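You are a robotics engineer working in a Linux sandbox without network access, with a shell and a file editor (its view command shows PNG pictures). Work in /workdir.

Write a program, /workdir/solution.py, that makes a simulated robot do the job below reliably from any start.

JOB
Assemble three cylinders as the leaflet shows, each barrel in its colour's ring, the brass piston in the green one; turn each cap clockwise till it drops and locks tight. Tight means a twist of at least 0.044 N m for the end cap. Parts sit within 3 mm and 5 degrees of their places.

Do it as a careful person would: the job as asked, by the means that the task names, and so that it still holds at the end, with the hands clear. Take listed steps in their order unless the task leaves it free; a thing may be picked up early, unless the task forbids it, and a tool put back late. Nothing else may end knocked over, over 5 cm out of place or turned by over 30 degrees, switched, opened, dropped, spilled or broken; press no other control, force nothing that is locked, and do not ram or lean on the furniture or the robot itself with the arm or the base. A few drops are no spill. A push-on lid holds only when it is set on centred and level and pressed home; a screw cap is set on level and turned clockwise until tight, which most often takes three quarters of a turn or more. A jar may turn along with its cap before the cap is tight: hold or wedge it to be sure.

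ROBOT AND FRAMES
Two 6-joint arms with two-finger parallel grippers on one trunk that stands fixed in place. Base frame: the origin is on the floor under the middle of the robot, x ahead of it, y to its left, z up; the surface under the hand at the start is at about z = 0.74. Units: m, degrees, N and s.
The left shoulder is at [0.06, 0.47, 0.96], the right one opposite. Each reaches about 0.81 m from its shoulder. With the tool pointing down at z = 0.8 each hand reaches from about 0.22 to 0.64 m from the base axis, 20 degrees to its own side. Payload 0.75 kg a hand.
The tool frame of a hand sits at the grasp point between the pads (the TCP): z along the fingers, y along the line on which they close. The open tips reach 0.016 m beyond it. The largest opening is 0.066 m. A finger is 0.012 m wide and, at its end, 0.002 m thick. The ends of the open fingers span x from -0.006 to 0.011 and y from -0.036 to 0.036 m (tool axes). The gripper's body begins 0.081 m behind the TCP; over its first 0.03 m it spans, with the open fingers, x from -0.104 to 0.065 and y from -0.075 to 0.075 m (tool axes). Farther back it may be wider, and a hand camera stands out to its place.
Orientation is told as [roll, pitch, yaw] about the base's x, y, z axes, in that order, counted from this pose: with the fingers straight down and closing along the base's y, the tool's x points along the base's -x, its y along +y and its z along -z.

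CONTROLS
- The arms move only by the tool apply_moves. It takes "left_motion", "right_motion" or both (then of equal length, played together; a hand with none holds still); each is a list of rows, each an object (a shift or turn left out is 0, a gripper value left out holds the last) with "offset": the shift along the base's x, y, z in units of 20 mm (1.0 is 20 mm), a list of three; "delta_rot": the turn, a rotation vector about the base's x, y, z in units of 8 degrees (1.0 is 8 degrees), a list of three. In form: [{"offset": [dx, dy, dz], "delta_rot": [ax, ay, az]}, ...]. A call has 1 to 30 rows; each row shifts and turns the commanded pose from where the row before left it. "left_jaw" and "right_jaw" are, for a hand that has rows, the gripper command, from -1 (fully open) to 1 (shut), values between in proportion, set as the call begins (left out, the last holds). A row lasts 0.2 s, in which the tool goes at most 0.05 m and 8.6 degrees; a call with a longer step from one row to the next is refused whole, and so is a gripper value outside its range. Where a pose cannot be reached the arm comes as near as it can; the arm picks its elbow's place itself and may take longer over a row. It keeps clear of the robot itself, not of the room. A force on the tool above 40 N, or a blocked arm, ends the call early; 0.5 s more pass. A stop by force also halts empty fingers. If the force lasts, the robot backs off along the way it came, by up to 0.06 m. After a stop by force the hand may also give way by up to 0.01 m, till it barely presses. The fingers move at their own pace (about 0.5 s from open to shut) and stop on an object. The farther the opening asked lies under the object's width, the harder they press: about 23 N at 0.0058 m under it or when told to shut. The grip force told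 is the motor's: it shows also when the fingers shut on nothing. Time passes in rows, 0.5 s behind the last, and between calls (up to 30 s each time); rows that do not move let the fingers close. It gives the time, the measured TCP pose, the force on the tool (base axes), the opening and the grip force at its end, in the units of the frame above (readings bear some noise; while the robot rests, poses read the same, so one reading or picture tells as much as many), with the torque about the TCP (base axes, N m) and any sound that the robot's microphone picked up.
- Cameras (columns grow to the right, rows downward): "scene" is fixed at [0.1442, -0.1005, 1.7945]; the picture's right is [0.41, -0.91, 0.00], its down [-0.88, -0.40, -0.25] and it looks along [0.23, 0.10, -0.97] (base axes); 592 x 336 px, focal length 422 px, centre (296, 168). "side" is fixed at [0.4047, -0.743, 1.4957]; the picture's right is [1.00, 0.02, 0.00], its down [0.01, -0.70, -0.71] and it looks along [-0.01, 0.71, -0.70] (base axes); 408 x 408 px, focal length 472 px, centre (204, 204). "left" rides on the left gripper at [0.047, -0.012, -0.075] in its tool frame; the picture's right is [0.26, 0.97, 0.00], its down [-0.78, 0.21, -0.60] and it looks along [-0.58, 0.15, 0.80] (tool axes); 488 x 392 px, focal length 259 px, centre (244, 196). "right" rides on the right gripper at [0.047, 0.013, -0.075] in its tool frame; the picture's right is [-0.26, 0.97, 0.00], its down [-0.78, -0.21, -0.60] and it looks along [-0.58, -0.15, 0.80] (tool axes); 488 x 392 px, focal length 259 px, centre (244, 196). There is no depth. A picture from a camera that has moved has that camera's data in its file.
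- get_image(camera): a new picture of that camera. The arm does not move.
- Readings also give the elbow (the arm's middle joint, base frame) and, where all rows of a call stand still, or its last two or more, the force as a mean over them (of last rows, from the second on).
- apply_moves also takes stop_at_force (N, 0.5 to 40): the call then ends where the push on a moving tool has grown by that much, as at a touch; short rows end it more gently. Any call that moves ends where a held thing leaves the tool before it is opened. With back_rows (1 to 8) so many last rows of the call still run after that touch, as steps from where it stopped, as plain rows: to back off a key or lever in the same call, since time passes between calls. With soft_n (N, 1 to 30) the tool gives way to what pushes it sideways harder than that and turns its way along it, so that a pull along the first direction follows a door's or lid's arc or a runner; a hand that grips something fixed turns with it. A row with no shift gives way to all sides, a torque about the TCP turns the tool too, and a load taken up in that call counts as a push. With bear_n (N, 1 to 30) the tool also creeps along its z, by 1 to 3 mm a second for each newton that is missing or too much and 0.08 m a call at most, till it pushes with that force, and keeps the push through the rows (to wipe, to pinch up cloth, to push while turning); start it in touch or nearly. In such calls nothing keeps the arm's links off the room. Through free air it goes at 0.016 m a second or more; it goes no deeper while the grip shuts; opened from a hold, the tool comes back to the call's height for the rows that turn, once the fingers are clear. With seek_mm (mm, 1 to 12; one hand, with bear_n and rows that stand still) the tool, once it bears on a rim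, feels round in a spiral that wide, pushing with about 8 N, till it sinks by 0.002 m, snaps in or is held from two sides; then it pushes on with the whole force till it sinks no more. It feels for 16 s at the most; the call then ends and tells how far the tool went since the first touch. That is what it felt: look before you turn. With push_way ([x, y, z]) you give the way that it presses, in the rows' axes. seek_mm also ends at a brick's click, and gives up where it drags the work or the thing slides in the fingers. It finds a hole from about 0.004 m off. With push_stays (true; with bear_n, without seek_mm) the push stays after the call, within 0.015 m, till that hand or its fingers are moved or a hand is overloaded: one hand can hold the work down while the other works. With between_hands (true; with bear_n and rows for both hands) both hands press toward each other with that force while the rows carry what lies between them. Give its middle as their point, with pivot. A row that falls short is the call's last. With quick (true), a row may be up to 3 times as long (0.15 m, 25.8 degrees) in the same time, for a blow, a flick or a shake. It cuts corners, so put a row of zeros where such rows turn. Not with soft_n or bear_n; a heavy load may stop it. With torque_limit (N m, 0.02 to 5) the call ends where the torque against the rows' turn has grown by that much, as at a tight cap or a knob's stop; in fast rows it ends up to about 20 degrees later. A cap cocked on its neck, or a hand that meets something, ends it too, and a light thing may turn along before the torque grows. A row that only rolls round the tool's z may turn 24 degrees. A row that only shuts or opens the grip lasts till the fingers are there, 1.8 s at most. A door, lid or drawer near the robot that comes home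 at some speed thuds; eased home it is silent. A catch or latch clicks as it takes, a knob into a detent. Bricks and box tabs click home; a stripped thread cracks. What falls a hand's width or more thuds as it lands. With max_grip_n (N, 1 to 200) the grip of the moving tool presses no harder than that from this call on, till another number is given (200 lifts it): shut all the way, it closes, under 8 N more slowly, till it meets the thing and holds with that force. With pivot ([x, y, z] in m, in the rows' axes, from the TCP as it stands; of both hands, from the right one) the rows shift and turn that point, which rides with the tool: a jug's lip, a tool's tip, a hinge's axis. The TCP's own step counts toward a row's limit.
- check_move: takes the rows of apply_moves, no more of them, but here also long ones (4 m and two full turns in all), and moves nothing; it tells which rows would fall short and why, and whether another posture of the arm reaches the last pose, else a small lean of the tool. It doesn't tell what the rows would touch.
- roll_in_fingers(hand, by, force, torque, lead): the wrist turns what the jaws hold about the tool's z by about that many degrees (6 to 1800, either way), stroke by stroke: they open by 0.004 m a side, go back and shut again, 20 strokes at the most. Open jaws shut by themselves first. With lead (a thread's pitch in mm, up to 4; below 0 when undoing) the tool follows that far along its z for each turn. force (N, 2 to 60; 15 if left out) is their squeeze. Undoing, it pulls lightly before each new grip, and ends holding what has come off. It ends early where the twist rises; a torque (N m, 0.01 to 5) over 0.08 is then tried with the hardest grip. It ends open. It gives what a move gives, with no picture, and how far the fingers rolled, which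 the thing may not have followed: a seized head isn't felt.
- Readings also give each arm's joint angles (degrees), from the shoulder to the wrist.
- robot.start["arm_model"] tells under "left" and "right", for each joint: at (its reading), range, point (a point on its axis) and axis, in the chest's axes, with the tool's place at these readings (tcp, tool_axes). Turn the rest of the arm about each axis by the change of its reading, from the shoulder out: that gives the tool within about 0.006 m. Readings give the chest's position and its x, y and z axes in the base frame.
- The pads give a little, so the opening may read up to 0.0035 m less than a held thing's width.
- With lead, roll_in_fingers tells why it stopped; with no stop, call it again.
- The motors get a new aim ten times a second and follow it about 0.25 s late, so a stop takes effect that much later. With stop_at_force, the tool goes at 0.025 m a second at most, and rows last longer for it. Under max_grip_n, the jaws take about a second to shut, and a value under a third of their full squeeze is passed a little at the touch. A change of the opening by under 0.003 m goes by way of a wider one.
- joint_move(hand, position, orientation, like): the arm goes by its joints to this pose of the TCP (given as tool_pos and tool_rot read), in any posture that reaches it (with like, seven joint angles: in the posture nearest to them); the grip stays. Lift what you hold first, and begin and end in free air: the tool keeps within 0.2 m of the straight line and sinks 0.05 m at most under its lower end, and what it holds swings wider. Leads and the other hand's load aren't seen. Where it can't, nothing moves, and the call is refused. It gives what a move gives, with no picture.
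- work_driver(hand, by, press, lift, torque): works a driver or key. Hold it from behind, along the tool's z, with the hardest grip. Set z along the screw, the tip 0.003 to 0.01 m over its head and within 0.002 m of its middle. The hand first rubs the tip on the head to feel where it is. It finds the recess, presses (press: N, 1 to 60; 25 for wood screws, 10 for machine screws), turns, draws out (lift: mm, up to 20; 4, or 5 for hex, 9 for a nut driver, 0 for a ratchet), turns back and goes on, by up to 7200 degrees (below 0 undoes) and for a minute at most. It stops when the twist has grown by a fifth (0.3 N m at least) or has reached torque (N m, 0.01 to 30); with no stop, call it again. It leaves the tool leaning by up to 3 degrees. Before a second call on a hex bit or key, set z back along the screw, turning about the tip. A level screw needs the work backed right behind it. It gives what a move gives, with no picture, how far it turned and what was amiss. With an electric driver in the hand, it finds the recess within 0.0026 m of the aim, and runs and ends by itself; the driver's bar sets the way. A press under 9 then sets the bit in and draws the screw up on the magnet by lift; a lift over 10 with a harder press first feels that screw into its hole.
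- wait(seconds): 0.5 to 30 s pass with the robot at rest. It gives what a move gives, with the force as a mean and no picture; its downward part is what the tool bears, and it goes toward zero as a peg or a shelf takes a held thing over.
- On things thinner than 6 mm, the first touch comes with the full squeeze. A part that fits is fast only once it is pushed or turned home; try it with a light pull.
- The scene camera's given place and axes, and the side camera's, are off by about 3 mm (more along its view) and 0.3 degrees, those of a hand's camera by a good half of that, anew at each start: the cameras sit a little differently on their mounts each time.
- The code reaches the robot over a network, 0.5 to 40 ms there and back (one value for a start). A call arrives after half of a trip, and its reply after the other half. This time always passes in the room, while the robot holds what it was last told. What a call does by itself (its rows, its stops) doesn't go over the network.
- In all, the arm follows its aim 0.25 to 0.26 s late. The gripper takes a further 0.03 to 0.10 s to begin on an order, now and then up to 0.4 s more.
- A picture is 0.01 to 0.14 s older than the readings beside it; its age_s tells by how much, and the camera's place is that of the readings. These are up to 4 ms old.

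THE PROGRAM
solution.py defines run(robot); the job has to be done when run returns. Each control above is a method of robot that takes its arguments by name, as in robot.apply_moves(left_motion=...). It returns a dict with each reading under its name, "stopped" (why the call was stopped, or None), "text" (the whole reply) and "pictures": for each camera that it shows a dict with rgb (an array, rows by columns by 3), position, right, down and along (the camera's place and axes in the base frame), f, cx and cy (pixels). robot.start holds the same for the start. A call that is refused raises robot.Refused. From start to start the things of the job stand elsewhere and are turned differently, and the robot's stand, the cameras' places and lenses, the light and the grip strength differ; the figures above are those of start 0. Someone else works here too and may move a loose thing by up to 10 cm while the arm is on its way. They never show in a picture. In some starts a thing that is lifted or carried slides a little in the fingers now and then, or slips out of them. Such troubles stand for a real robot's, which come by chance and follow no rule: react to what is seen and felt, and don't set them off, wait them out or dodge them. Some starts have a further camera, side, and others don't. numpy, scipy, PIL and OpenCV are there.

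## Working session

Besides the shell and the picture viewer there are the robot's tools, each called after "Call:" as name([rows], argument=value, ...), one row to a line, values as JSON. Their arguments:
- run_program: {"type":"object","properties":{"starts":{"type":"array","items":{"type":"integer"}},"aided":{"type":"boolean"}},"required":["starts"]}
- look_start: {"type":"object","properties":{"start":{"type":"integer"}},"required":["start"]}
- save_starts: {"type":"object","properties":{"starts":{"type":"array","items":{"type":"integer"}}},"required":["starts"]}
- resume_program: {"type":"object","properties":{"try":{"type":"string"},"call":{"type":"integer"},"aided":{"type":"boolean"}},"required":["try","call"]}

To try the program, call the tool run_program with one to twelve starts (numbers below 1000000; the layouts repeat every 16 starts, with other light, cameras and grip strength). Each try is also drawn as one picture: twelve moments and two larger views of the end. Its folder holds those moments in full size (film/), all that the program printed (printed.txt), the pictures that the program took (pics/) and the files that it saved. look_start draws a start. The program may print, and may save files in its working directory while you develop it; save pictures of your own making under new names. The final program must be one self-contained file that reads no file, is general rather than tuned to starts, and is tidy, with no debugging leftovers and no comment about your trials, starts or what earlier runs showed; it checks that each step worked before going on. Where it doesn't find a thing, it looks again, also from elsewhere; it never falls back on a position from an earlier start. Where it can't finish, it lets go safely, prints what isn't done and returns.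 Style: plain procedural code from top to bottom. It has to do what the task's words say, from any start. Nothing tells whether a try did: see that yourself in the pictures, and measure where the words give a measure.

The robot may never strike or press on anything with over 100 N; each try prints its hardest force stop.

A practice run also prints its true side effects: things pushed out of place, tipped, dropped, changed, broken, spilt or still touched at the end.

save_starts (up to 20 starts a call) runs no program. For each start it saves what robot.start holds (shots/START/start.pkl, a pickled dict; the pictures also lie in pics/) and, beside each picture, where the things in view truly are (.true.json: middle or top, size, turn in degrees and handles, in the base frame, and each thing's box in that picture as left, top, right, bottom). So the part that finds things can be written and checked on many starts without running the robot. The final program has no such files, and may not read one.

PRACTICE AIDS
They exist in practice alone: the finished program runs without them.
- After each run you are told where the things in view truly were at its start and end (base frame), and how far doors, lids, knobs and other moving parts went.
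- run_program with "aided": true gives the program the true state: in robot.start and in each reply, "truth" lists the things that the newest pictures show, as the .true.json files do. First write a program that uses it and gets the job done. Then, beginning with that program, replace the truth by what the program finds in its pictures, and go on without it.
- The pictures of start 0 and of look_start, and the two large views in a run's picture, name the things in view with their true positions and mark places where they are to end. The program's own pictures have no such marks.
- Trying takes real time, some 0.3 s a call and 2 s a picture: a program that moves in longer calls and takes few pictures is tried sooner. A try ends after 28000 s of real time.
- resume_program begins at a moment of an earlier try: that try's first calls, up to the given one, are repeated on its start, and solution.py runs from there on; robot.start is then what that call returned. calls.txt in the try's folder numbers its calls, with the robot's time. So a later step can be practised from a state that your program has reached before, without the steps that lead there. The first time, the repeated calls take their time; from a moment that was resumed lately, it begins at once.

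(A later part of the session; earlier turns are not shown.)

```bash
cd /workdir; cat lib/c_see.py lib/d_find.py
```

```text
# ---------------------------------------------------------------- shapes

def circle(radius, z, y=0.0, count=None):
    """Points of a level circle, each followed by its tangent."""
    angle = np.linspace(0, 2 * np.pi, count or int(np.clip(radius * 4, 12, 64)), endpoint=False)
    c, s = np.cos(angle), np.sin(angle)
    return np.column_stack([radius * c * MM, (y + radius * s) * MM, np.full_like(c, z * MM), -s, c, 0 * c])


def segment(start, end, count):
    way = np.subtract(end, start)
    points = start + (np.arange(count)[:, None] + 0.5) / count * way
    return np.hstack([points * MM, np.tile(way / length(way), (count, 1))])


def make_shape(edges, tubes=(), walls=()):
    """A shape from millimetres: its edges, the solid tubes (y, outer, inner, bottom, top) that hide
    what lies behind them, and the round walls (radius, bottom, top) whose outlines show."""
    return {"edges": np.vstack(edges), "tubes": np.reshape(tubes, (-1, 5)) * MM, "walls": list(walls)}


def barrel_shape(bore):
    rims = [(20, 0), (20, 25), (12.55, 23.4), (bore, 23.4)]
    return make_shape([circle(*rim) for rim in rims],
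                      [(0, 20, 17.7, 0, 25), (0, 12.55, bore, 0, 23.4), (0, 20, -1, 0, 3)], [(20, 0, 25)])


def piston_shape(disc):
    rims = [(disc, 0), (disc, 4.2), (3.75, 22), (1.5, 22)]
    return make_shape([circle(radius, z, count=int(8 * radius)) for radius, z in rims],
                      [(0, disc, -1, 0, 4.2), (0, 3.75, -1, 0, 22)], [(disc, 0, 4.2), (3.75, 4.2, 22)])


def jig_shape():
    edges, tubes = [], []
    for y in (-81, 0, 81):
        edges += [circle(27.2, 7.8, y), circle(27.2, 0, y), circle(20.7, 6.45, y), circle(20.7, 0, y)]
        tubes += [(y, 27.2, 22.05, -1, 7.8), (y, 27.2, 20.7, -1, 6.45)]
    for side in (-1, 1):
        edges += [segment((40 * side, -126, 0), (40 * side, 126, 0), 50),
                  segment((-40, 126 * side, 0), (40, 126 * side, 0), 16)]
    return make_shape(edges, tubes)


SHAPES = {
    "jig": jig_shape(),
    "yellow barrel": barrel_shape(10.5), "green barrel": barrel_shape(8.5), "white barrel": barrel_shape(10.5),
    "red piston": piston_shape(10), "brass piston": piston_shape(8),
    "spring": make_shape([circle(7.5, 0), circle(7.5, 16)], [(0, 7.7, 6.3, 0, 16)], [(7.5, 0, 16)]),
    "cap": make_shape([circle(20.27, 5), circle(20.27, 8), circle(5, 8)], [(0, 20.27, 5, 5, 8)]),
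}
COIL = np.array([(7 * np.cos(9 * np.pi * t), 7 * np.sin(9 * np.pi * t), 0.8 + 14.4 * t)
                 for t in np.linspace(0, 1, 91)]) * MM
PLATE, STAND = 14 * MM, 20 * MM
RING_PITCH = 81 * MM
RINGS = {"yellow": 1, "green": 0, "white": -1}
# Radius and height of each kind of part.
SIZES = {kind: (shape["tubes"][:, 1].max(), shape["tubes"][:, 4].max()) for kind, shape in SHAPES.items()}
# Half the depth, half the width and the height of the leaflet, which stands like a tent.
LEAFLET = np.array([96.5, 210, 265]) * MM
# One finger in the tool frame, in millimetres, with y counted outward from its pad.
FINGER_EDGES = [((0, 0, 16.6), (5, 0, 16.1), 10), ((-1.3, 0.1, 14.8), (-21, 5.64, -40), 40),
                ((9.9, 4.15, 12), (16.2, 18.8, -20), 30)]
FINGER_CORNERS = np.array([(9.5, 0, 16.3), (-1.2, 0, 16.6), (9.5, 2.6, 16.3), (-1.2, 2.6, 16.6), (-21, 5.6, -40),
                           (18.8, 6, -37), (19.5, 26.6, -37), (-21, 27, -40), (-28, 6, -60), (-28, 30, -60)])
KNUCKLE_CORNERS = np.array([(18.8, 6, -36), (19.5, 27, -36), (27, 5.5, -45), (27, 27, -44), (-28, 6, -60),
                            (-28, 30, -60), (27, 5.5, -62), (27, 30, -62)])
# The fingers' red, green and blue in a picture without a colour cast.
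FINGER_COLOUR = np.array([30, 31.5, 33.3])


def ring_pose(jig, ring):
    return jig @ frame((0, RINGS[ring] * RING_PITCH, 0))


def on_finger(points, side, opening):
    return (np.asarray(points) + (0, opening / 2 / MM, 0)) * (1, side, 1)


def outline(shape, eye):
    """The edges of a shape and the outlines of its walls, seen from a place in its own frame."""
    pieces = [shape["edges"]]
    for radius, bottom, top in shape["walls"]:
        if length(eye[:2]) > 1.5 * radius * MM:
            for side in (-1, 1):
                angle = np.arctan2(eye[1], eye[0]) + side * np.arccos(radius * MM / length(eye[:2]))
                x, y = radius * np.cos(angle), radius * np.sin(angle)
                count = int((top - bottom) * length(eye[:2]) / length(eye) / 1.5) + 1
                pieces.append(segment((x, y, bottom), (x, y, top), count))
    return np.vstack(pieces)


def hidden(points, eye, tubes):
    """Which points lie behind one of the tubes, seen from the eye."""
    skin = 0.12 * MM
    ray = eye - points
    rise = np.where(abs(ray[:, 2]) < 1e-9, 1e-9, ray[:, 2])
    a = (ray[:, :2] ** 2).sum(1) + 1e-15
    behind = np.zeros(len(points), bool)
    for y, outer, inner, bottom, top in tubes:
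        start = points[:, :2] - (0, y)
        b, c = (start * ray[:, :2]).sum(1), (start ** 2).sum(1)
        enter, leave = np.sort(np.clip((np.array([[bottom + skin], [top - skin]]) - points[:, 2]) / rise, 0, 1), 0)
        nearest, first, last = (a * t * t + 2 * b * t + c for t in (np.clip(-b / a, enter, leave), enter, leave))
        behind |= (leave > enter) & (nearest < (outer - skin) ** 2) & (np.sqrt(np.maximum(first, last)) > inner + skin)
    return behind


# ---------------------------------------------------------------- pictures

def camera_pose(picture):
    axes = np.column_stack([picture["right"], picture["down"], picture["along"]])
    return frame(picture["position"], Rotation.from_matrix(axes).as_matrix())


def make_view(picture, camera):
    image = cv2.GaussianBlur(picture["rgb"].astype(np.float32), (0, 0), 0.6)
    clear = np.zeros(image.shape[:2], np.float32)
    clear[4:-4, 4:-4] = 1
    return {"image": image, "clear": clear, "camera": camera, "f": picture["f"],
            "middle": np.array([picture["cx"], picture["cy"]]) - 0.5}


def project(view, points):
    local = carry(invert(view["camera"]), points)
    return local[..., :2] / np.maximum(local[..., 2:], 2 * MM) * view["f"] + view["middle"]


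def sample(image, pixels):
    """The image's values at pixel places of any array shape; zero outside it."""
    flat = pixels.reshape(-1, 2).astype(np.float32)
    padded = np.vstack([flat, np.zeros((1024 - len(flat) % 1024, 2), np.float32)]).reshape(-1, 1024, 2)
    values = cv2.remap(image, padded, None, cv2.INTER_LINEAR).reshape((-1,) + image.shape[2:])
    return values[:len(flat)].reshape(pixels.shape[:-1] + image.shape[2:])


def balance_colours(view):
    """Takes out the colour cast that shows on the grey fingers."""
    grey = np.median(view["image"][4:-4:3, 4:-4:3][view["clear"][4:-4:3, 4:-4:3] == 0], 0)
    gain = (FINGER_COLOUR / (grey + 1)) ** 0.7
    view["image"] *= np.float32(gain / gain[1])


def hand_view(arm):
    """A new picture from the hand, with the fingers masked out and the colours balanced."""
    picture = arm["robot"].get_image(camera=arm["hand"])["pictures"][arm["hand"]]
    tool = true_pose(arm)
    view = dict(make_view(picture, tool @ arm["mount"]), tool=tool, arm=arm, q=arm["q"], held=arm["held"])
    view.update(call=len(_LOG), opening=arm["opening"])  #D
    for side, corners in itertools.product((-1, 1), (FINGER_CORNERS, KNUCKLE_CORNERS)):
        pixels = project(view, carry(tool, on_finger(corners, side, arm["opening"]) * MM))
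        hull = cv2.convexHull(np.round(pixels).astype(np.int32))
        cv2.fillConvexPoly(view["clear"], hull, 0)
        cv2.polylines(view["clear"], [hull], True, 0, 7)
    balance_colours(view)
    return view


def visible_edges(view, shape, pose, blockers=()):
    """The outline points that a view should show: in the base frame, in pixels, and their normals."""
    eye = view["camera"][:3, 3]
    edges = outline(shape, carry(invert(pose), eye))
    points = carry(pose, edges[:, :3])
    pixels = project(view, points)
    along = project(view, carry(pose, edges[:, :3] + 0.1 * MM * edges[:, 3:])) - pixels
    normals = along[:, ::-1] * (1, -1) / (length(along)[:, None] + 1e-12)
    shown = sample(view["clear"], pixels) > 0.99
    for other, place in [(shape, pose), *blockers]:
        shown &= ~hidden(carry(invert(place), points), carry(invert(place), eye), other["tubes"])
    return points[shown], pixels[shown], normals[shown]


def edge_map(view):
    """Strength of the picture's edges, from 0 to 1, times the cosine and sine of their doubled angle."""
    if view.get("edges") is None:
        dx, dy = (cv2.Sobel(view["image"], cv2.CV_32F, *order, scale=1 / 8) for order in ((1, 0), (0, 1)))
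        doubled = np.dstack([(dx * dx - dy * dy).sum(2), 2 * (dx * dy).sum(2)])
        strength = np.sqrt(length(doubled))[..., None] + 1e-6
        view["edges"] = (doubled / (strength * (strength + 6))).astype(np.float32)
    return view["edges"]


def edge_match(view, pixels, normals):
    """How well the picture's edges agree with these, from -1 to 1 at each pixel."""
    doubled = np.stack([normals[..., 0] ** 2 - normals[..., 1] ** 2, 2 * normals[..., 0] * normals[..., 1]], -1)
    return (sample(edge_map(view), pixels) * doubled).sum(-1) * sample(view["clear"], pixels)


def level_shifts(reach, pitch):
    """A grid of level shifts; the reach is one number, or one for x and one for y."""
    counts = (np.broadcast_to(reach, 2) / pitch).astype(int)
    return grid(*[np.arange(-count, count + 1) * pitch for count in counts], [0])


def sweep(view, shape, pose, reach, blockers=()):
    """The pose, shifted on the level by up to reach, at which the shape's outline matches best."""
    points, _, normals = visible_edges(view, shape, pose, blockers)
    shifts = level_shifts(reach, 1.5 * length(pose[:3, 3] - view["camera"][:3, 3]) / view["f"])
    score = edge_match(view, project(view, points + shifts[:, None]), normals).sum(1)
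    return frame(shifts[np.argmax(score - length(shifts))]) @ pose


def edges_near(view, pixels, normals, reach):
    """For each pixel, the distance along its normal to the likeliest edge within reach, or nan."""
    steps = np.arange(-reach - 1, reach + 1.01, 0.5)
    probes = pixels[:, None] + steps[:, None] * normals[:, None]
    aside = (normals[:, ::-1] * (1, -1))[:, None]
    profile = sum(sample(view["image"], probes + k * aside) for k in (-1, 0, 1)) / 3
    slope = length(profile[:, 2:] - profile[:, :-2])
    before, here, after = slope[:, :-2], slope[:, 1:-1], slope[:, 2:]
    peak = (here > before) & (here >= after) & (here > 4) & (sample(view["clear"], probes[:, 2:-2]) > 0.5)
    offsets = steps[2:-2] + 0.25 * (before - after) / np.minimum(before - 2 * here + after, -1e-6)
    merit = peak * here * np.exp(-0.5 * (steps[2:-2] / (0.6 * reach)) ** 2)
    return np.where(peak.any(1), offsets[np.arange(len(pixels)), merit.argmax(1)], np.nan)


def pixel_slopes(view, points, normals, pivot):
    """Movement of each point along its normal in the picture, for a shift and a turn about the pivot."""
    local = carry(invert(view["camera"]), points)
    depth = local[:, 2:]
    way = np.hstack([normals, -(normals * local[:, :2]).sum(1, keepdims=True) / depth]) * view["f"] / depth
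    way = way @ view["camera"][:3, :3].T
    return np.hstack([way, np.cross(points - pivot, way)])


def fit_shape(view, shape, pose, spread, blockers=(), reaches=(4, 3, 2, 2)):
    """Fits a pose to the picture's edges; spread tells how far it may shift (mm) and turn (degrees).

    Gives the pose, the share of the outline that was found, and the information matrix of the fit.
    """
    prior = np.diag(1 / (np.array(spread) * np.repeat([MM, DEG], 3)) ** 2)
    total, share, information = np.zeros(6), 0.0, np.zeros((6, 6))
    for reach in reaches:
        current = nudged(pose, total)
        points, pixels, normals = visible_edges(view, shape, current, blockers)
        if len(points) < 12:
            return pose, 0.0, np.zeros((6, 6))
        offsets = edges_near(view, pixels, normals, reach)
        found = np.isfinite(offsets)
        slopes = pixel_slopes(view, points[found], normals[found], current[:3, 3])
        target = offsets[found] + slopes @ total
        for scale in np.linspace(reach / 2, reach / 5, 6):
            weight = 1 / (1 + ((target - slopes @ total) / scale) ** 2)
            information = slopes.T @ (slopes * weight[:, None])
            total = np.linalg.solve(information + prior, slopes.T @ (weight * target))
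        share = np.sum(abs(target - slopes @ total) < 0.7) / len(points)
    return nudged(pose, total), share, information


def darkness(view, size):
    """How much darker each pixel is than its surroundings, for things thinner than size pixels."""
    if size not in view:
        bright = view["image"] @ np.float32([0.15, 0.35, 0.5])
        disc = cv2.getStructuringElement(cv2.MORPH_ELLIPSE, (size, size))
        around = cv2.morphologyEx(bright, cv2.MORPH_CLOSE, disc)
        view[size] = (around - bright) / (around + 12) * view["clear"]
    return view[size]


def coil_match(view, pose):
    """Correlation between the dark lines in the picture and a spring drawn at this pose."""
    middle = carry(pose, (0, 0, 8 * MM))
    scale = view["f"] * MM / max(carry(invert(view["camera"]), middle)[2], 0.05)
    half = int(14 * scale) + 2
    corner = np.round(project(view, middle)).astype(int) - half
    window = np.s_[corner[1]:corner[1] + 2 * half, corner[0]:corner[0] + 2 * half]
    clear = view["clear"][window] > 0
    if corner.min() < 0 or clear.shape != (2 * half, 2 * half) or clear.mean() < 0.4:
        return 0.0
    drawn = np.zeros((6 * half, 6 * half), np.uint8)
    wire = np.round(((project(view, carry(pose, COIL)) - corner) * 3 + 1) * 16).astype(np.int32)
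    cv2.polylines(drawn, [wire], False, 255, max(1, round(3 * scale - 1)), cv2.LINE_AA, 4)
    drawn = cv2.resize(drawn, clear.shape, interpolation=cv2.INTER_AREA).astype(np.float32)
    a, b = cv2.GaussianBlur(drawn, (0, 0), 0.9)[clear], darkness(view, 4 * int(1.5 * scale) + 5)[window][clear]
    return float(np.mean((a - a.mean()) * b) / ((a.std() + 1) * np.hypot(b.std(), 0.02)))


def fit_spring(view, pose, spread, reach):
    """Fits a spring's pose within reach of a guess; gives the pose and how well it matches."""
    scale = view["f"] * MM / length(pose[:3, 3] - view["camera"][:3, 3])
    shifts = level_shifts(reach, 1.2 * MM / scale)
    guesses = []
    for angle in np.arange(0, 360, 45) * DEG:
        turned = pose @ frame(axes=rot_z(angle))
        dark = sample(darkness(view, 4 * int(1.5 * scale) + 5), project(view, carry(turned, COIL) + shifts[:, None]))
        guesses.append(frame(shifts[np.sqrt(dark).mean(1).argmax()]) @ turned)
    guess = max(guesses, key=lambda p: coil_match(view, p)) @ frame((0, 0, 8 * MM))
    spread = np.r_[np.array(spread) * np.repeat([MM, DEG], 3), 10]

    def placed(x):
        return nudged(guess, x[:6]) @ frame((0, 0, -8 * MM), rot_z(x[6]))

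    def merit(x):
        return coil_match(view, placed(x)) - 0.004 * np.sum((x / spread) ** 2)

    ray = guess[:3, 3] - view["camera"][:3, 3]
    moves = np.vstack([np.diag(np.minimum(spread, [0.6 * MM] * 3 + [4 * DEG] * 3 + [25 * DEG])),
                       np.r_[2 * MM * ray / length(ray), np.zeros(4)]])
    best = np.zeros(7)
    for size in (1, 1, 1, 1, 0.5, 0.5, 0.5, 0.25, 0.25):
        for move in moves * size:
            best = max((best, best + move, best - move), key=merit)
    return placed(best), coil_match(view, placed(best))


def locate(view, kind, pose, reach, spread, blockers=()):
    """A part's pose near a guess, and how sure the match is, from 0 to 1."""
    if kind == "spring":
        return fit_spring(view, pose, spread, reach)
    if "piston" in kind:
        shade = np.log(view["image"].sum(2) + 24) / 2
        view = dict(view, image=100 * np.dstack([tint(view).real, tint(view).imag, shade]), edges=None)
    return fit_shape(view, SHAPES[kind], sweep(view, SHAPES[kind], pose, reach, blockers), spread, blockers)[:2]


# ---------------------------------------------------------------- calibration

def calibrate_camera(arm):
    """Finds how the camera sits on its mount from the edges of the open fingers."""
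    edges = [segment(on_finger(start, side, arm["opening"]), on_finger(end, side, arm["opening"]), count)
             for side in (-1, 1) for start, end, count in FINGER_EDGES]
    picture = arm["robot"].get_image(camera=arm["hand"])["pictures"][arm["hand"]]
    view = make_view(picture, arm["mount"])
    points, _, normals = visible_edges(view, make_shape(edges), frame())
    shifts = grid(*[np.arange(-5, 5.1, 0.5) * MM] * 3)
    score = edge_match(view, project(view, points[::3] + shifts[:, None]), normals[::3]).sum(1)
    fingers, share, _ = fit_shape(view, make_shape(edges), frame(shifts[score.argmax()]), (2, 2, 2, 0.02, 0.02, 0.02))
    if share > 0.6:
        arm.update({"mount": invert(fingers) @ arm["mount"], "camera known": True})


def learn_errors(arm, view, jig, seen, information):
    """Refits the arm's errors to all its sightings of the jig; the newest count most."""
    tool = jig @ invert(seen) @ view["tool"]
    to_jig = np.eye(6)
    to_jig[:3, 3:] = np.cross(jig[:3, 3] - tool[:3, 3], np.eye(3))
    scatter = np.linalg.inv(to_jig.T @ information @ to_jig + np.eye(6))
    arm["sightings"].append((view["q"], tool, scatter + np.diag(np.repeat([0.7 * MM, 0.25 * DEG], 3) ** 2)))
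    for _ in range(2):
        normal, pull = np.diag(ERROR_SPREAD ** -2.0), -arm["errors"] / ERROR_SPREAD ** 2
        for q, pose, spread in arm["sightings"][-40:]:
            joints = jacobian(q + joint_error(arm, q))
            slopes = np.hstack([joints, -joints * jacobian(q)[2], np.eye(6)[:, :3]])
            weighted = slopes.T @ np.linalg.inv(spread)
            normal += weighted @ slopes
            pull += weighted @ step_between(true_pose(arm, q), pose)
        arm["errors"] = arm["errors"] + np.linalg.solve(normal, pull)


# ---------------------------------------------------------------- finding things

CELL = 2 * MM
FIELD = np.stack(np.meshgrid(np.arange(0.14, 0.86, CELL), np.arange(-0.56, 0.56, CELL), [TABLE], indexing="ij"),
                 -1)[:, :, 0]
# Hue in degrees, narrowness, and the saturation at which a colour counts fully.
COLOURS = {"red": (-7, 2, 0.5), "cap": (51, 3, 0.4), "brass": (65, 1.2, 0.15), "yellow": (83, 2.5, 0.3),
           "green": (154, 1.5, 0.3), "mat": (-139, 1, 0.3)}


def tint(view):
    """Each pixel's colour regardless of its brightness, as a complex number."""
    if "tint" not in view:
        r, g, b = np.log(view["image"] + 8).transpose(2, 0, 1)
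        view["tint"] = r - g + 1j * (g - b)
    return view["tint"]


def colour_map(view, colour):
    """How much each pixel looks like the colour, from 0 to 1."""
    if colour not in view:
        if colour == "white":
            value = np.minimum((0.22 - abs(tint(view))) / 0.08, (view["image"][..., 1] - 100) / 40)
        else:
            hue, narrowness, full = COLOURS[colour]
            turned = tint(view) * np.complex64(np.exp(-1j * hue * DEG))
            value = (turned.real - narrowness * abs(turned.imag)) / full
        view[colour] = np.clip(value, 0, 1) * view["clear"]
    return view[colour]


def zone_kernel(*zones):
    """A filter for maps of the field that adds up the means of round zones (weight, inner, outer radius)."""
    half = int(max(zone[2] for zone in zones) / CELL) + 1
    radius = np.hypot(*np.mgrid[-half:half + 1, -half:half + 1]) * CELL
    masks = [(weight, (radius >= inner) & (radius < outer)) for weight, inner, outer in zones]
    return sum(weight * mask / mask.sum() for weight, mask in masks)


def find_jig(view):
    """The jig's pose, from a green and a yellow ring one pitch apart, or None."""
    pixels = project(view, FIELD + (0, 0, PLATE + 7 * MM))
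    kernel = zone_kernel((1, 20 * MM, 28 * MM), (-1, 0, 15 * MM), (-1, 32 * MM, 36 * MM))
    green, yellow = (cv2.filter2D(np.sqrt(sample(colour_map(view, colour), pixels)), -1, kernel).ravel()
                     for colour in ("green", "yellow"))
    places = FIELD.reshape(-1, 3) + (0, 0, PLATE)
    middle = places[green.argmax()]
    yellow *= abs(length(places - middle) - RING_PITCH) < 8 * MM
    if green.max() < 0.25 or yellow.max() < 0.3:
        return None
    return frame(middle, rot_z(bearing(places[yellow.argmax()] - middle) - np.pi / 2))


def find_leaflet(views, jig):
    """The leaflet's pose, as that of the white sheet that stands out best against the mat."""
    depth, width, height = LEAFLET
    slope = np.array([[depth, 0, height] / np.hypot(depth, height), [0, 1, 0]])
    best = np.array([jig[0, 3] + 0.3, jig[1, 3], 0])
    for pitch, count in ((16 * MM, 12), (6 * MM, 4), (3 * MM, 3)):
        border = [np.vstack([grid([inset], np.linspace(-0.95, 0.95, 16) * width),
                             grid(np.linspace(0.02, 0.15, 8), [inset - width, width - inset])]) @ slope - (depth, 0, 0)
                  for inset in (pitch + 2 * MM, -pitch - 2 * MM)]
        steps = np.arange(-count, count + 1) * pitch
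        places = grid(best[0] + steps, best[1] + steps, [TABLE])
        turns = best[2] + steps / width * 0.7
        score = np.zeros((len(turns), len(places)))
        for view, (i, turn) in itertools.product(views, enumerate(turns)):
            contrast = colour_map(view, "white") - colour_map(view, "mat")
            inside, outside = (sample(contrast, project(view, points @ rot_z(turn).T + places[:, None])).sum(1)
                               for points in border)
            score[i] += inside - outside
        i, j = np.unravel_index(score.argmax(), score.shape)
        best = np.r_[places[j, :2], turns[i]]
    return frame((*best[:2], TABLE), rot_z(best[2]))


def cover(view, mask, points, border=1):
    """Blanks in a mask of the picture all that lies among these points."""
    hull = cv2.convexHull(np.round(np.clip(project(view, points), -20000, 20000)).astype(np.int32))
    cv2.fillConvexPoly(mask, hull, 0)
    cv2.polylines(mask, [hull], True, 0, border)


def likeness(view, kind):
    """How much each pixel looks like a part of this kind, from 0 to 1."""
    size = 4 * int(2 * view["f"] * MM / (view["camera"][2, 3] - TABLE)) + 7
    if kind == "spring":
        others = sum(colour_map(view, colour) for colour in ("red", "cap", "brass", "green", "white"))
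        lit = cv2.morphologyEx(view["image"][..., 2], cv2.MORPH_CLOSE, np.ones((size, size))) > 65
        plain = np.clip(1 - cv2.blur(others, (size, size)), 0.3, 1)
        return np.clip(4 * darkness(view, size) - 0.15, 0, 1) * lit * plain
    if kind == "white barrel":
        white = cv2.morphologyEx(colour_map(view, "white"), cv2.MORPH_CLOSE, np.ones((size, size)))
        return white * np.clip(8 * darkness(view, size), 0, 1.5)
    return colour_map(view, kind.split()[0])


def ground(world, kind, place):
    """The height at which a part would stand here. Till all the stand's places are known, any cap is on one."""
    if np.all(abs(carry(invert(world["jig"]), place)[:2]) < (0.04, 0.126)):
        return TABLE + PLATE
    on_stand = any(length(pose[:2, 3] - place[:2]) < 25 * MM for pose in world["stand"])
    return TABLE + STAND * (on_stand or (kind == "cap" and len(world["stand"]) < len(RINGS)))


def is_ringed(view, pose):
    """Whether a thin dark line runs all round the place of a spring, with nothing coloured inside."""
    middle = carry(pose, (0, 0, 8 * MM))
    scale = view["f"] * MM / max(carry(invert(view["camera"]), middle)[2], 0.05)
    pixels = project(view, middle) + scale * np.arange(4, 12, 0.5)[:, None, None] * circle(1, 0, count=36)[:, :2] / MM
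    shown = sample(view["clear"], pixels).min(0) > 0.99
    dark = sample(darkness(view, 4 * int(scale / 2) + 5), pixels).max(0)
    coloured = sum(sample(colour_map(view, colour), pixels[:6]).mean() for colour in ("red", "brass", "cap"))
    return shown.mean() > 0.4 and np.percentile(dark[shown], 10) > 0.045 and coloured < 0.15


def looks_right(view, kind, pose):
    """Whether a part's top has its colour."""
    if kind == "spring":
        return is_ringed(view, pose)
    radius, height = np.array(SIZES[kind]) / MM
    face = circle(radius - 2, 4.2) if "piston" in kind else circle(18.8, height)
    pixels = project(view, carry(pose, face[:, :3]))
    return sample(colour_map(view, kind.split()[0]), pixels).sum() > 0.45 * sample(view["clear"], pixels).sum()


def spot_parts(world, view, kind):
    """The loose parts of one kind that a view seems to show."""
    radius, height = SIZES[kind]
    marks = likeness(view, kind).astype(np.float32)
    cover(view, marks, carry(world["leaflet"], LEAFLET * [(x, y, 1 - abs(x)) for x in (-1, 0, 1) for y in (-1, 1)]))
    for part in world["fitted"]:
        cover(view, marks, carry(part["pose"], SHAPES[part["kind"]]["edges"][:, :3]), 3)
    for ring in RINGS if radius < 15 * MM else ():
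        cover(view, marks, carry(ring_pose(world["jig"], ring), circle(28, 4)[:, :3]), 3)
    middle = FIELD + (0, 0, STAND / 2 * (kind == "cap") + height * (0.3 if "piston" in kind else 0.6))
    kernel = zone_kernel((1, 0, radius), (-1.5, radius + 7 * MM, radius + 13 * MM))
    response = cv2.filter2D(sample(marks, project(view, middle)), -1, kernel)
    eye = view["camera"][:3, 3]
    response *= (length(FIELD - world["jig"][:3, 3]) < 0.46) & (length(FIELD - eye) < 1.6 * (eye[2] - TABLE))
    peaks = (response > 0.2) & (response == cv2.dilate(response, np.ones((15, 15))))
    parts = []
    for place in middle[peaks][np.argsort(-response[peaks])][:12]:
        guess = frame((*place[:2], ground(world, kind, place)))
        pose, score = locate(view, kind, guess, 0.75 * radius, (4, 4, depth_spread(kind), 0.5, 0.5, 0.1))
        if looks_right(view, kind, pose):
            parts.append({"kind": kind, "pose": pose, "score": score, "range": length(place - eye)})
            parts[-1]["resp"] = response[tuple(np.round((place[:2] - FIELD[0, 0, :2]) / CELL).astype(int))]  #D
    return parts
```

```bash
cd /workdir; cat lib/e_plan.py lib/f_survey.py
```

```text
# ---------------------------------------------------------------- planning

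YAWS = np.arange(0, 360, 10) * DEG
TILTS = np.array([-40, -34, -27, -20, -10, 0, 10, 20, 30, 36, 42, 47, 52, 57]) * DEG
SIGHT = np.array([-0.44, 0, 0.9])
HOPELESS = 60.0
BODY = np.vstack([grid([-104, -62], np.linspace(-75, 75, 5), [-95, -140]),
                  grid([-20, 22, 65], np.linspace(-75, 75, 5), [-81]), grid([38, 60], [-24, 0, 24], [-68]),
                  grid([-40, 40], [-40, 40], [-160, -230])]) * MM
FINGER = np.vstack([tip + np.linspace(0, 1, 9)[:, None] ** 1.6 * np.subtract(root, tip) for tip, root in [
    ((-1.2, 0, 16.6), (-21, 5.6, -40)), ((-1.2, 2.6, 16.6), (-21, 27, -40)), ((4, 2.6, 16.5), (0, 27, -40)),
    ((10, 2.6, 16.4), (20, 27, -40)), ((10, 0, 16.4), (20, 6, -40))]])
# An obstacle is an upright box with rounded corners: x, y, yaw, half length, half width, radius, top.
ROBOT_STAND = (-0.33, 0, 0, 0.5, 1, 0, TABLE + 0.09)
# The robot keeps these points of its hand this far from its stand.
KNUCKLES, KEEP_OFF = np.array([(0, 30, -45), (0, -30, -45)]) * MM, 43 * MM


def box(pose, half_length, half_width, radius, height):
    return (*pose[:2, 3], bearing(pose[:, 0]), half_length, half_width, radius, pose[2, 3] + height)


def obstacles(world, but=None):
    """All that stands on the table, but for the parts at one place."""
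    boxes = [ROBOT_STAND]
    if world["jig"] is not None:
        boxes += [box(world["jig"], 0.04, 0.126, 0, 0)]
        boxes += [box(ring_pose(world["jig"], ring), 0, 0, 27.2 * MM, 7.8 * MM) for ring in RINGS]
    if world["leaflet"] is not None:
        boxes += [box(world["leaflet"], LEAFLET[0] * (1 - level), LEAFLET[1], 0, LEAFLET[2] * (level + 0.1))
                  for level in np.arange(0, 1, 0.1)]
    boxes += [box(pose, 0, 0, 30 * MM, 0) for pose in world["stand"]]
    for part in world["loose"] + world["fitted"]:
        if but is None or length(part["pose"][:2, 3] - but[:2]) > 6 * MM:
            size = SIZES[part["kind"]]
            boxes += [box(part["pose"], 0, 0, size[0], size[1])]
    return np.array(boxes)


def gap(points, boxes):
    """The least distance between the points and the boxes; below zero if a point is inside one."""
    x, y, yaw, half_length, half_width, radius, top = boxes.T
    dx, dy = points[:, :1] - x, points[:, 1:2] - y
    a = abs(dx * np.cos(yaw) + dy * np.sin(yaw)) - half_length
    b = abs(dy * np.cos(yaw) - dx * np.sin(yaw)) - half_width
    beside = np.hypot(np.maximum(a, 0), np.maximum(b, 0)) + np.minimum(np.maximum(a, b), 0) - radius
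    return np.maximum(beside, points[:, 2:] - top).min()


def finger_gap(pose, opening, boxes):
    return gap(carry(pose, np.vstack([on_finger(FINGER, side, opening) for side in (-1, 1)]) * MM), boxes)


def body_gap(pose, boxes):
    points = carry(pose, BODY)
    return min(gap(points, boxes), points[:, 2].min() - TABLE - 8 * MM)


def stand_gap(arm, q):
    return gap(carry(forward(arm["hand"], q), KNUCKLES), np.array([ROBOT_STAND])) - KEEP_OFF


def hand_pose(place, yaw, tilt, back=0.0):
    """The pose that pinches at the place, or stands back from it along the camera's line of sight.

    The fingers close on the level; with a tilt below zero the camera is on the upper side.
    """
    axes = rot_z(yaw) @ rot_y(np.pi - tilt)
    return frame(place - axes @ (PINCH + back * SIGHT), axes)


def strain(arm, pose, opening, boxes):
    """How awkward a pose is: a stretched arm, a straight wrist, joints near their ends, little room."""
    q = joints_for(arm, pose)
    spare = np.minimum(q - JOINT_LOW, JOINT_HIGH - q) / DEG
    if spare.min() < 0:
        return HOPELESS
    lacks = np.r_[(np.array([10, 9.5, 31, 30, 23, 12]) - spare) / (5, 3, 12, 20, 9, 6),
                  (7 - finger_gap(pose, opening, boxes) / MM) / 2, (20 - body_gap(pose, boxes) / MM) / 4,
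                  (12 - stand_gap(arm, q) / MM) / 4,
                  [4 - length(q - failed) / (10 * DEG) for failed in arm["shunned"]]]
    return min(np.sum(np.maximum(lacks, 0) ** 2) + 0.2 * q[3] ** 2, HOPELESS)


def detour(arm, pose):
    return 0.15 * abs(inverse(arm["hand"], pose) - arm["q"]).max() + 0.3 * arm["parked"]


def route(arm, goal, boxes):
    """Joints that lead up, across and down to the goal, as low as is clear of the obstacles."""
    start = true_pose(arm, arm["aim"])
    margin = 0.015 if arm["held"] is None else 0.03
    best_room, best_path = -1.0, None
    for height, inward in sorted(grid([0.07, 0.09, 0.12, 0.17, 0.32], [0, 0.06, 0.12]), key=sum):
        ends = [raised(pose, max(TABLE + height - pose[2, 3], 0)) for pose in (start, goal)]
        first, last = (within_range([joints_for(arm, low), joints_for(arm, high)])[1]
                       for low, high in zip((start, goal), ends))
        poses = []
        for t in np.linspace(0, 1, len(poses_between(arm["hand"], first, last)) + 2):
            pose = true_pose(arm, first + t * (last - first))
            pose[:3, 3] -= inward * np.sin(np.pi * t) * outward(arm, pose[:3, 3])[:, 0]
            pose[2, 3] = (1 - t) * ends[0][2, 3] + t * ends[1][2, 3]
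            poses.append(pose)
        path = np.unwrap([joints_for(arm, pose) for pose in poses], axis=0)
        room = min(min(finger_gap(pose, arm["opening"], boxes) - margin, body_gap(pose, boxes) - 0.02)
                   for pose in poses[1:-1])
        room -= max(np.max(JOINT_LOW - path), np.max(path - JOINT_HIGH), 3 * DEG) - 3 * DEG
        if room > best_room:
            best_room, best_path = room, path
        if room >= 0:
            break
    return best_path


def travel(world, arm, goal, opening=None):
    """Takes the hand to a pose in free air, with the other arm out of the way."""
    for other in world["arms"]:
        if other is not arm:
            park(world, other)
    arm["parked"] = False
    follow_route(world, arm, goal, opening)


def follow_route(world, arm, goal, opening=None):
    across = route(arm, goal, obstacles(world))
    up = line(arm, true_pose(arm, arm["aim"]), true_pose(arm, across[0]), 0.02)
    down = line(arm, true_pose(arm, across[-1]), goal, 0.015)
    drive(arm, [*up, *across, *down], **({} if opening is None else jaw_order(arm, opening)))


def park(world, arm):
    if not arm["parked"]:
        follow_route(world, arm, hand_pose(np.array([0.36, 0.44 * SIDES[arm["hand"]], TABLE + 0.29]), 0, 0))
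        arm["parked"] = True


def viewpoint(world, arms, place, back, yaws=YAWS[::2], tilts=TILTS, best_tilt=-27 * DEG):
    """The arm and the pose that suit best for a look at the place."""
    boxes = obstacles(world)
    options = []
    for arm, yaw, tilt in itertools.product(arms, yaws, tilts):
        pose = hand_pose(place, yaw, tilt, back)
        cost = strain(arm, pose, FULL_OPENING, boxes) + detour(arm, pose) + 3 * abs(tilt - best_tilt)
        options.append((cost, arm, pose))
    cost, arm, pose = min(options, key=lambda option: option[0])
    return (arm, pose) if cost < HOPELESS / 3 else (None, None)


# ---------------------------------------------------------------- looking round

# Places on the left arm's side that are looked at from high up; the right arm's are their mirror images.
OVERVIEW = [(0.42, 0), (0.31, 0.26), (0.6, 0.29)]
# Looks at the jig from unlike postures: shift along it, distance, yaw from the shoulder's bearing, tilt.
PROBES = [(0.04, 0.13, -140, -35), (0.06, 0.06, 155, -25), (0.04, 0.07, 50, 25), (0.06, 0.1, -10, 10)]


def blockers_in(world, view):
    """The fitted parts and the part in the hand, as shapes and poses."""
    parts = [(SHAPES[part["kind"]], part["pose"]) for part in world["fitted"] if part["kind"] != "spring"]
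    if view["held"] is not None:
        parts.append((SHAPES[view["held"]["kind"]], view["tool"] @ view["held"]["pose"]))
    return parts


def reckon_camera(view):
    """Places a hand view anew, by what is now known of its arm's errors."""
    view["tool"] = true_pose(view["arm"], view["q"])
    view["camera"] = view["tool"] @ view["arm"]["mount"]


def is_believable(world, jig):
    """Whether the jig is seen no farther from its place than an arm's errors can explain."""
    shift, turn = length(step_between(world["jig"], jig).reshape(2, 3))
    return shift < 0.09 and turn < 20 * DEG


def sight_jig(world, view):
    """Gives the jig's pose as a hand view shows it, or None, and learns the arm's errors from it.

    While those are known only roughly, the jig is sought more widely and must match better.
    """
    reckon_camera(view)
    arm, blockers, shape = view["arm"], blockers_in(world, view), SHAPES["jig"]
    rough = len(arm["sightings"]) < 5
    guesses = [world["jig"]] if arm["sightings"] else []
    found = find_jig(view) if rough else None
    if found is not None and is_believable(world, found):
        guesses.append(found)
    guesses = [sweep(view, shape, guess, 8 * MM if rough else 4 * MM, blockers) for guess in guesses
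               if len(visible_edges(view, shape, guess, blockers)[0]) >= (300 if rough else 120)]
    if not guesses:
        return None
    spread, reaches = ((20, 20, 20, 5, 5, 5), (6, 4, 3, 2, 2)) if rough else ((4, 4, 4, 1.5, 1.5, 1.5), (3, 3, 2, 2))
    seen, share, information = max((fit_shape(view, shape, guess, spread, blockers, reaches) for guess in guesses),
                                   key=lambda fit: fit[1])
    dbg("    jig", arm["hand"], share, step_between(world["jig"], seen) / np.repeat([MM, DEG], 3))  #D
    if share < (0.68 if rough else 0.55):
        return None
    learn_errors(arm, view, world["jig"], seen, information)
    seen = invert(view["tool"]) @ seen
    reckon_camera(view)
    return view["tool"] @ seen


def look(world, arm):
    view = hand_view(arm)
    view["jig"] = sight_jig(world, view)
    return view


def look_at(world, arms, place, back, **choice):
    """Goes to look at a place with one of these arms; gives the view, or None if the place is out of reach."""
    arm, pose = viewpoint(world, arms, np.array(place), back, **choice)
    if arm is None:
        return None
    travel(world, arm, pose, FULL_OPENING)
    if not arm["camera known"]:
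        calibrate_camera(arm)
    return hand_view(arm) if world["jig"] is None else look(world, arm)


def scene_view(world):
    """A new picture from the fixed camera. Until the jig is found, it is looked for in that."""
    picture = world["robot"].get_image(camera="scene")["pictures"]["scene"]
    view = make_view(picture, camera_pose(picture))
    view["call"] = len(_LOG)  #D
    guess = find_jig(view) if world["jig"] is None else None
    if guess is not None:
        world["jig"] = fit_shape(view, SHAPES["jig"], guess, (5, 5, 0.1, 0.01, 0.01, 3), reaches=(3, 2, 2))[0]
    return view


def doubt(world, part):
    """How much surer a find must be, where such a part has been gone for in vain."""
    return 0.12 * sum(kind == part["kind"] and length(place - part["pose"][:2, 3]) < 12 * MM
                      for kind, place in world["misses"])


def note_parts(world, view):
    """Adds what a view shows to the list of loose parts; of two that overlap, the surer one stays."""
    for kind in sorted({kind for kind, _ in steps_left(world)}):
        for part in spot_parts(world, view, kind):
            rivals = [other for other in world["loose"] if length(other["pose"][:2, 3] - part["pose"][:2, 3])
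                      < max(SIZES[kind][0] + SIZES[other["kind"]][0] - 4 * MM, 18 * MM * (other["kind"] == kind))]
            needed = [other["score"] + (part["range"] - other["range"]) * (other["kind"] == kind) for other in rivals]
            if part["score"] > max([(0.48 if kind == "spring" else 0.6) + doubt(world, part), *needed]):
                forget(world, *rivals)
                world["loose"].append(part)


def forget(world, *parts):
    for group in ("loose", "fitted"):
        world[group] = [other for other in world[group] if not any(other is part for part in parts)]


def survey(world):
    """Finds the jig, the leaflet, the mat and the parts, and learns the errors of both arms."""
    for arm in world["arms"]:
        hold_here(arm)
        park(world, arm)
    scene, views = scene_view(world), []
    for arm, (x, y) in itertools.product(world["arms"], OVERVIEW):
        views.append(look_at(world, [arm], (x, y * SIDES[arm["hand"]], TABLE), 0.29))
        if world["jig"] is None:
            scene_view(world)
    views = [view for view in views if view]
    if world["jig"] is None:
        guesses = [guess for guess in map(find_jig, views) if guess is not None]
        if not guesses:
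            raise RuntimeError("the jig is nowhere to be seen")
        world["jig"] = nudged(guesses[0], np.median([step_between(guesses[0], guess) for guess in guesses], 0))
    for view in views:
        sight_jig(world, view)
    world["leaflet"] = find_leaflet([scene, *views], world["jig"])
    for arm, (shift, back, yaw, tilt) in itertools.product(world["arms"][::-1], PROBES):
        side = SIDES[arm["hand"]]
        place = world["jig"][:3, 3] + (0, shift * side, 0)
        yaws = bearing(place - SHOULDER[arm["hand"]]) + side * (yaw + np.arange(-20, 21, 10)) * DEG
        views.append(look_at(world, [arm], place, back, yaws=yaws, best_tilt=tilt * DEG))
    for view in filter(None, views):
        reckon_camera(view)
        note("survey", view=slim(view))  #D
        note_parts(world, view)
        world["mat"] += sample(colour_map(view, "mat") - 0.65 * view["clear"], project(view, FIELD))
    world["stand"] = [part["pose"] for part in world["loose"] if part["kind"] == "cap"]
    note("mat", mat=world["mat"], jig=world["jig"], leaflet=world["leaflet"])  #D
    show_parts(world)  #D


def loose_parts(world, kind):
    return [part for part in world["loose"] if part["kind"] == kind]


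def look_round(world, kind, place):
    """Notes the parts that show round a place, and looks closer where a part of this kind merely seems to be."""
    view = look_at(world, world["arms"], place, 0.2)
    if view is None:
        return
    note("search", view=slim(view), at=np.array(place))  #D
    note_parts(world, view)
    hints = [part for part in spot_parts(world, view, kind) if part["score"] > 0.3 + doubt(world, part)]
    for hint in sorted(hints, key=lambda part: -part["score"])[:2]:
        if not loose_parts(world, kind):
            view = look_at(world, world["arms"], hint["pose"][:3, 3], 0.06)
            if view and examine(view, hint, 10 * MM) and looks_right(view, kind, hint["pose"]):
                world["loose"].append(hint)


def search(world, kind):
    """Looks for a part: first round the place where one was lost, then all over the table."""
    jig = world["jig"][:3, 3]
    places = list(grid([jig[0] - 0.14, jig[0] + 0.16], jig[1] + np.linspace(-0.36, 0.36, 5), [TABLE]))
    places.sort(key=lambda place: length(place - world["lost at"]))
    for place in [(*world["lost at"][:2], TABLE), *places]:
        look_round(world, kind, place + 0.06 * (world["vain searches"] > 0) * rot_z(2.4 * world["vain searches"])[:, 0])
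        if loose_parts(world, kind):
            return
    world["misses"].clear()
    world["vain searches"] += 1
    raise RuntimeError(f"no {kind} is to be seen")


def depth_spread(kind):
    """How far a fit may move a part along the line of sight; the distance of a small part hardly shows."""
    return 1.0 if SIZES[kind][0] > 15 * MM else 0.05


def examine(view, part, reach):
    """Refits a loose part's pose to a close view, and tells whether its shape is there.

    One side of the part may be propped up on the white edge of the jig or the tray.
    """
    kind = part["kind"]
    pose, score = locate(view, kind, part["pose"], reach, (5, 5, depth_spread(kind), 0.5, 0.5, 0.01))
    beside = project(view, pose[:3, 3] + circle(SIZES[kind][0] / MM + 3, 0)[:, :3])
    if score < 0.75 and (kind == "spring" or sample(colour_map(view, "white"), beside).mean() > 0.05):
        propped = frame((0, 0, SIZES[kind][0] * (np.sin(18 * DEG) - np.sin(lean(pose)))), rot_y(18 * DEG))
        guesses = [pose] + [frame(pose[:3, 3], rot_z(yaw)) @ propped @ frame(axes=rot_z(bearing(pose[:, 0]) - yaw))
                            for yaw in YAWS[::6]]
        leaning, better = max((locate(view, kind, guess, 4 * MM, (5, 5, depth_spread(kind), 10, 10, 0.01))
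                               for guess in guesses), key=lambda fit: fit[1])
        if better > score + 0.1:
            pose, score = leaning, better
    dbg("  examine", kind, score, step_between(part["pose"], pose)[:3] / MM, "lean", lean(pose) / DEG, tru(pose, kind))  #D
    note("examine", view=slim(view), fits=[(kind, pose)])  #D
    if score > 0.38:
        part.update(pose=pose, score=score, range=0.0)
    return score > 0.38


def turned_to_gap(view, barrel):
    """A barrel's pose with its x axis through one of the three dark gaps between its ledges."""
    points = circle(16.5, 25, count=72)[:, :3]
    pixels = project(view, carry(barrel, points))
    shown = sample(view["clear"], pixels) > 0.99
    angle, light = bearing(points.T)[shown], np.log(sample(view["image"], pixels).sum(1) + 20)[shown]
    waves = np.column_stack([wave(k * angle) for k in (3, 1, 0) for wave in (np.cos, np.sin)])
    third = np.linalg.lstsq(waves, light, rcond=None)[0][:2]
    return barrel @ frame(axes=rot_z(bearing(-third) / 3))


def turned_to_lug(view, cap):
    """A cap's pose with its x axis through one of the three lugs that show under its rim from the side."""
    points = circle(16.5, 0.3, count=120)[:, :3]
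    eye = carry(invert(cap), view["camera"][:3, 3])
    pixels = project(view, carry(cap, points))
    angle = bearing(points.T)
    shown = (np.cos(angle - bearing(eye)) > 0.3) & (sample(view["clear"], pixels) > 0.99)
    shown &= ~hidden(points, eye, np.array([(0, 20.6, -1, 5, 8)]) * MM)
    orange = sample(view["image"], pixels)[shown] @ (1, 0, -1)
    turns = np.arange(0, 120, 2) * DEG
    lugs = np.cos(3 * (angle[shown] - turns[:, None])) > np.cos(33 * DEG)
    return cap @ frame(axes=rot_z(turns[np.argmax(lugs @ (orange - np.percentile(orange, 70)))]))
```

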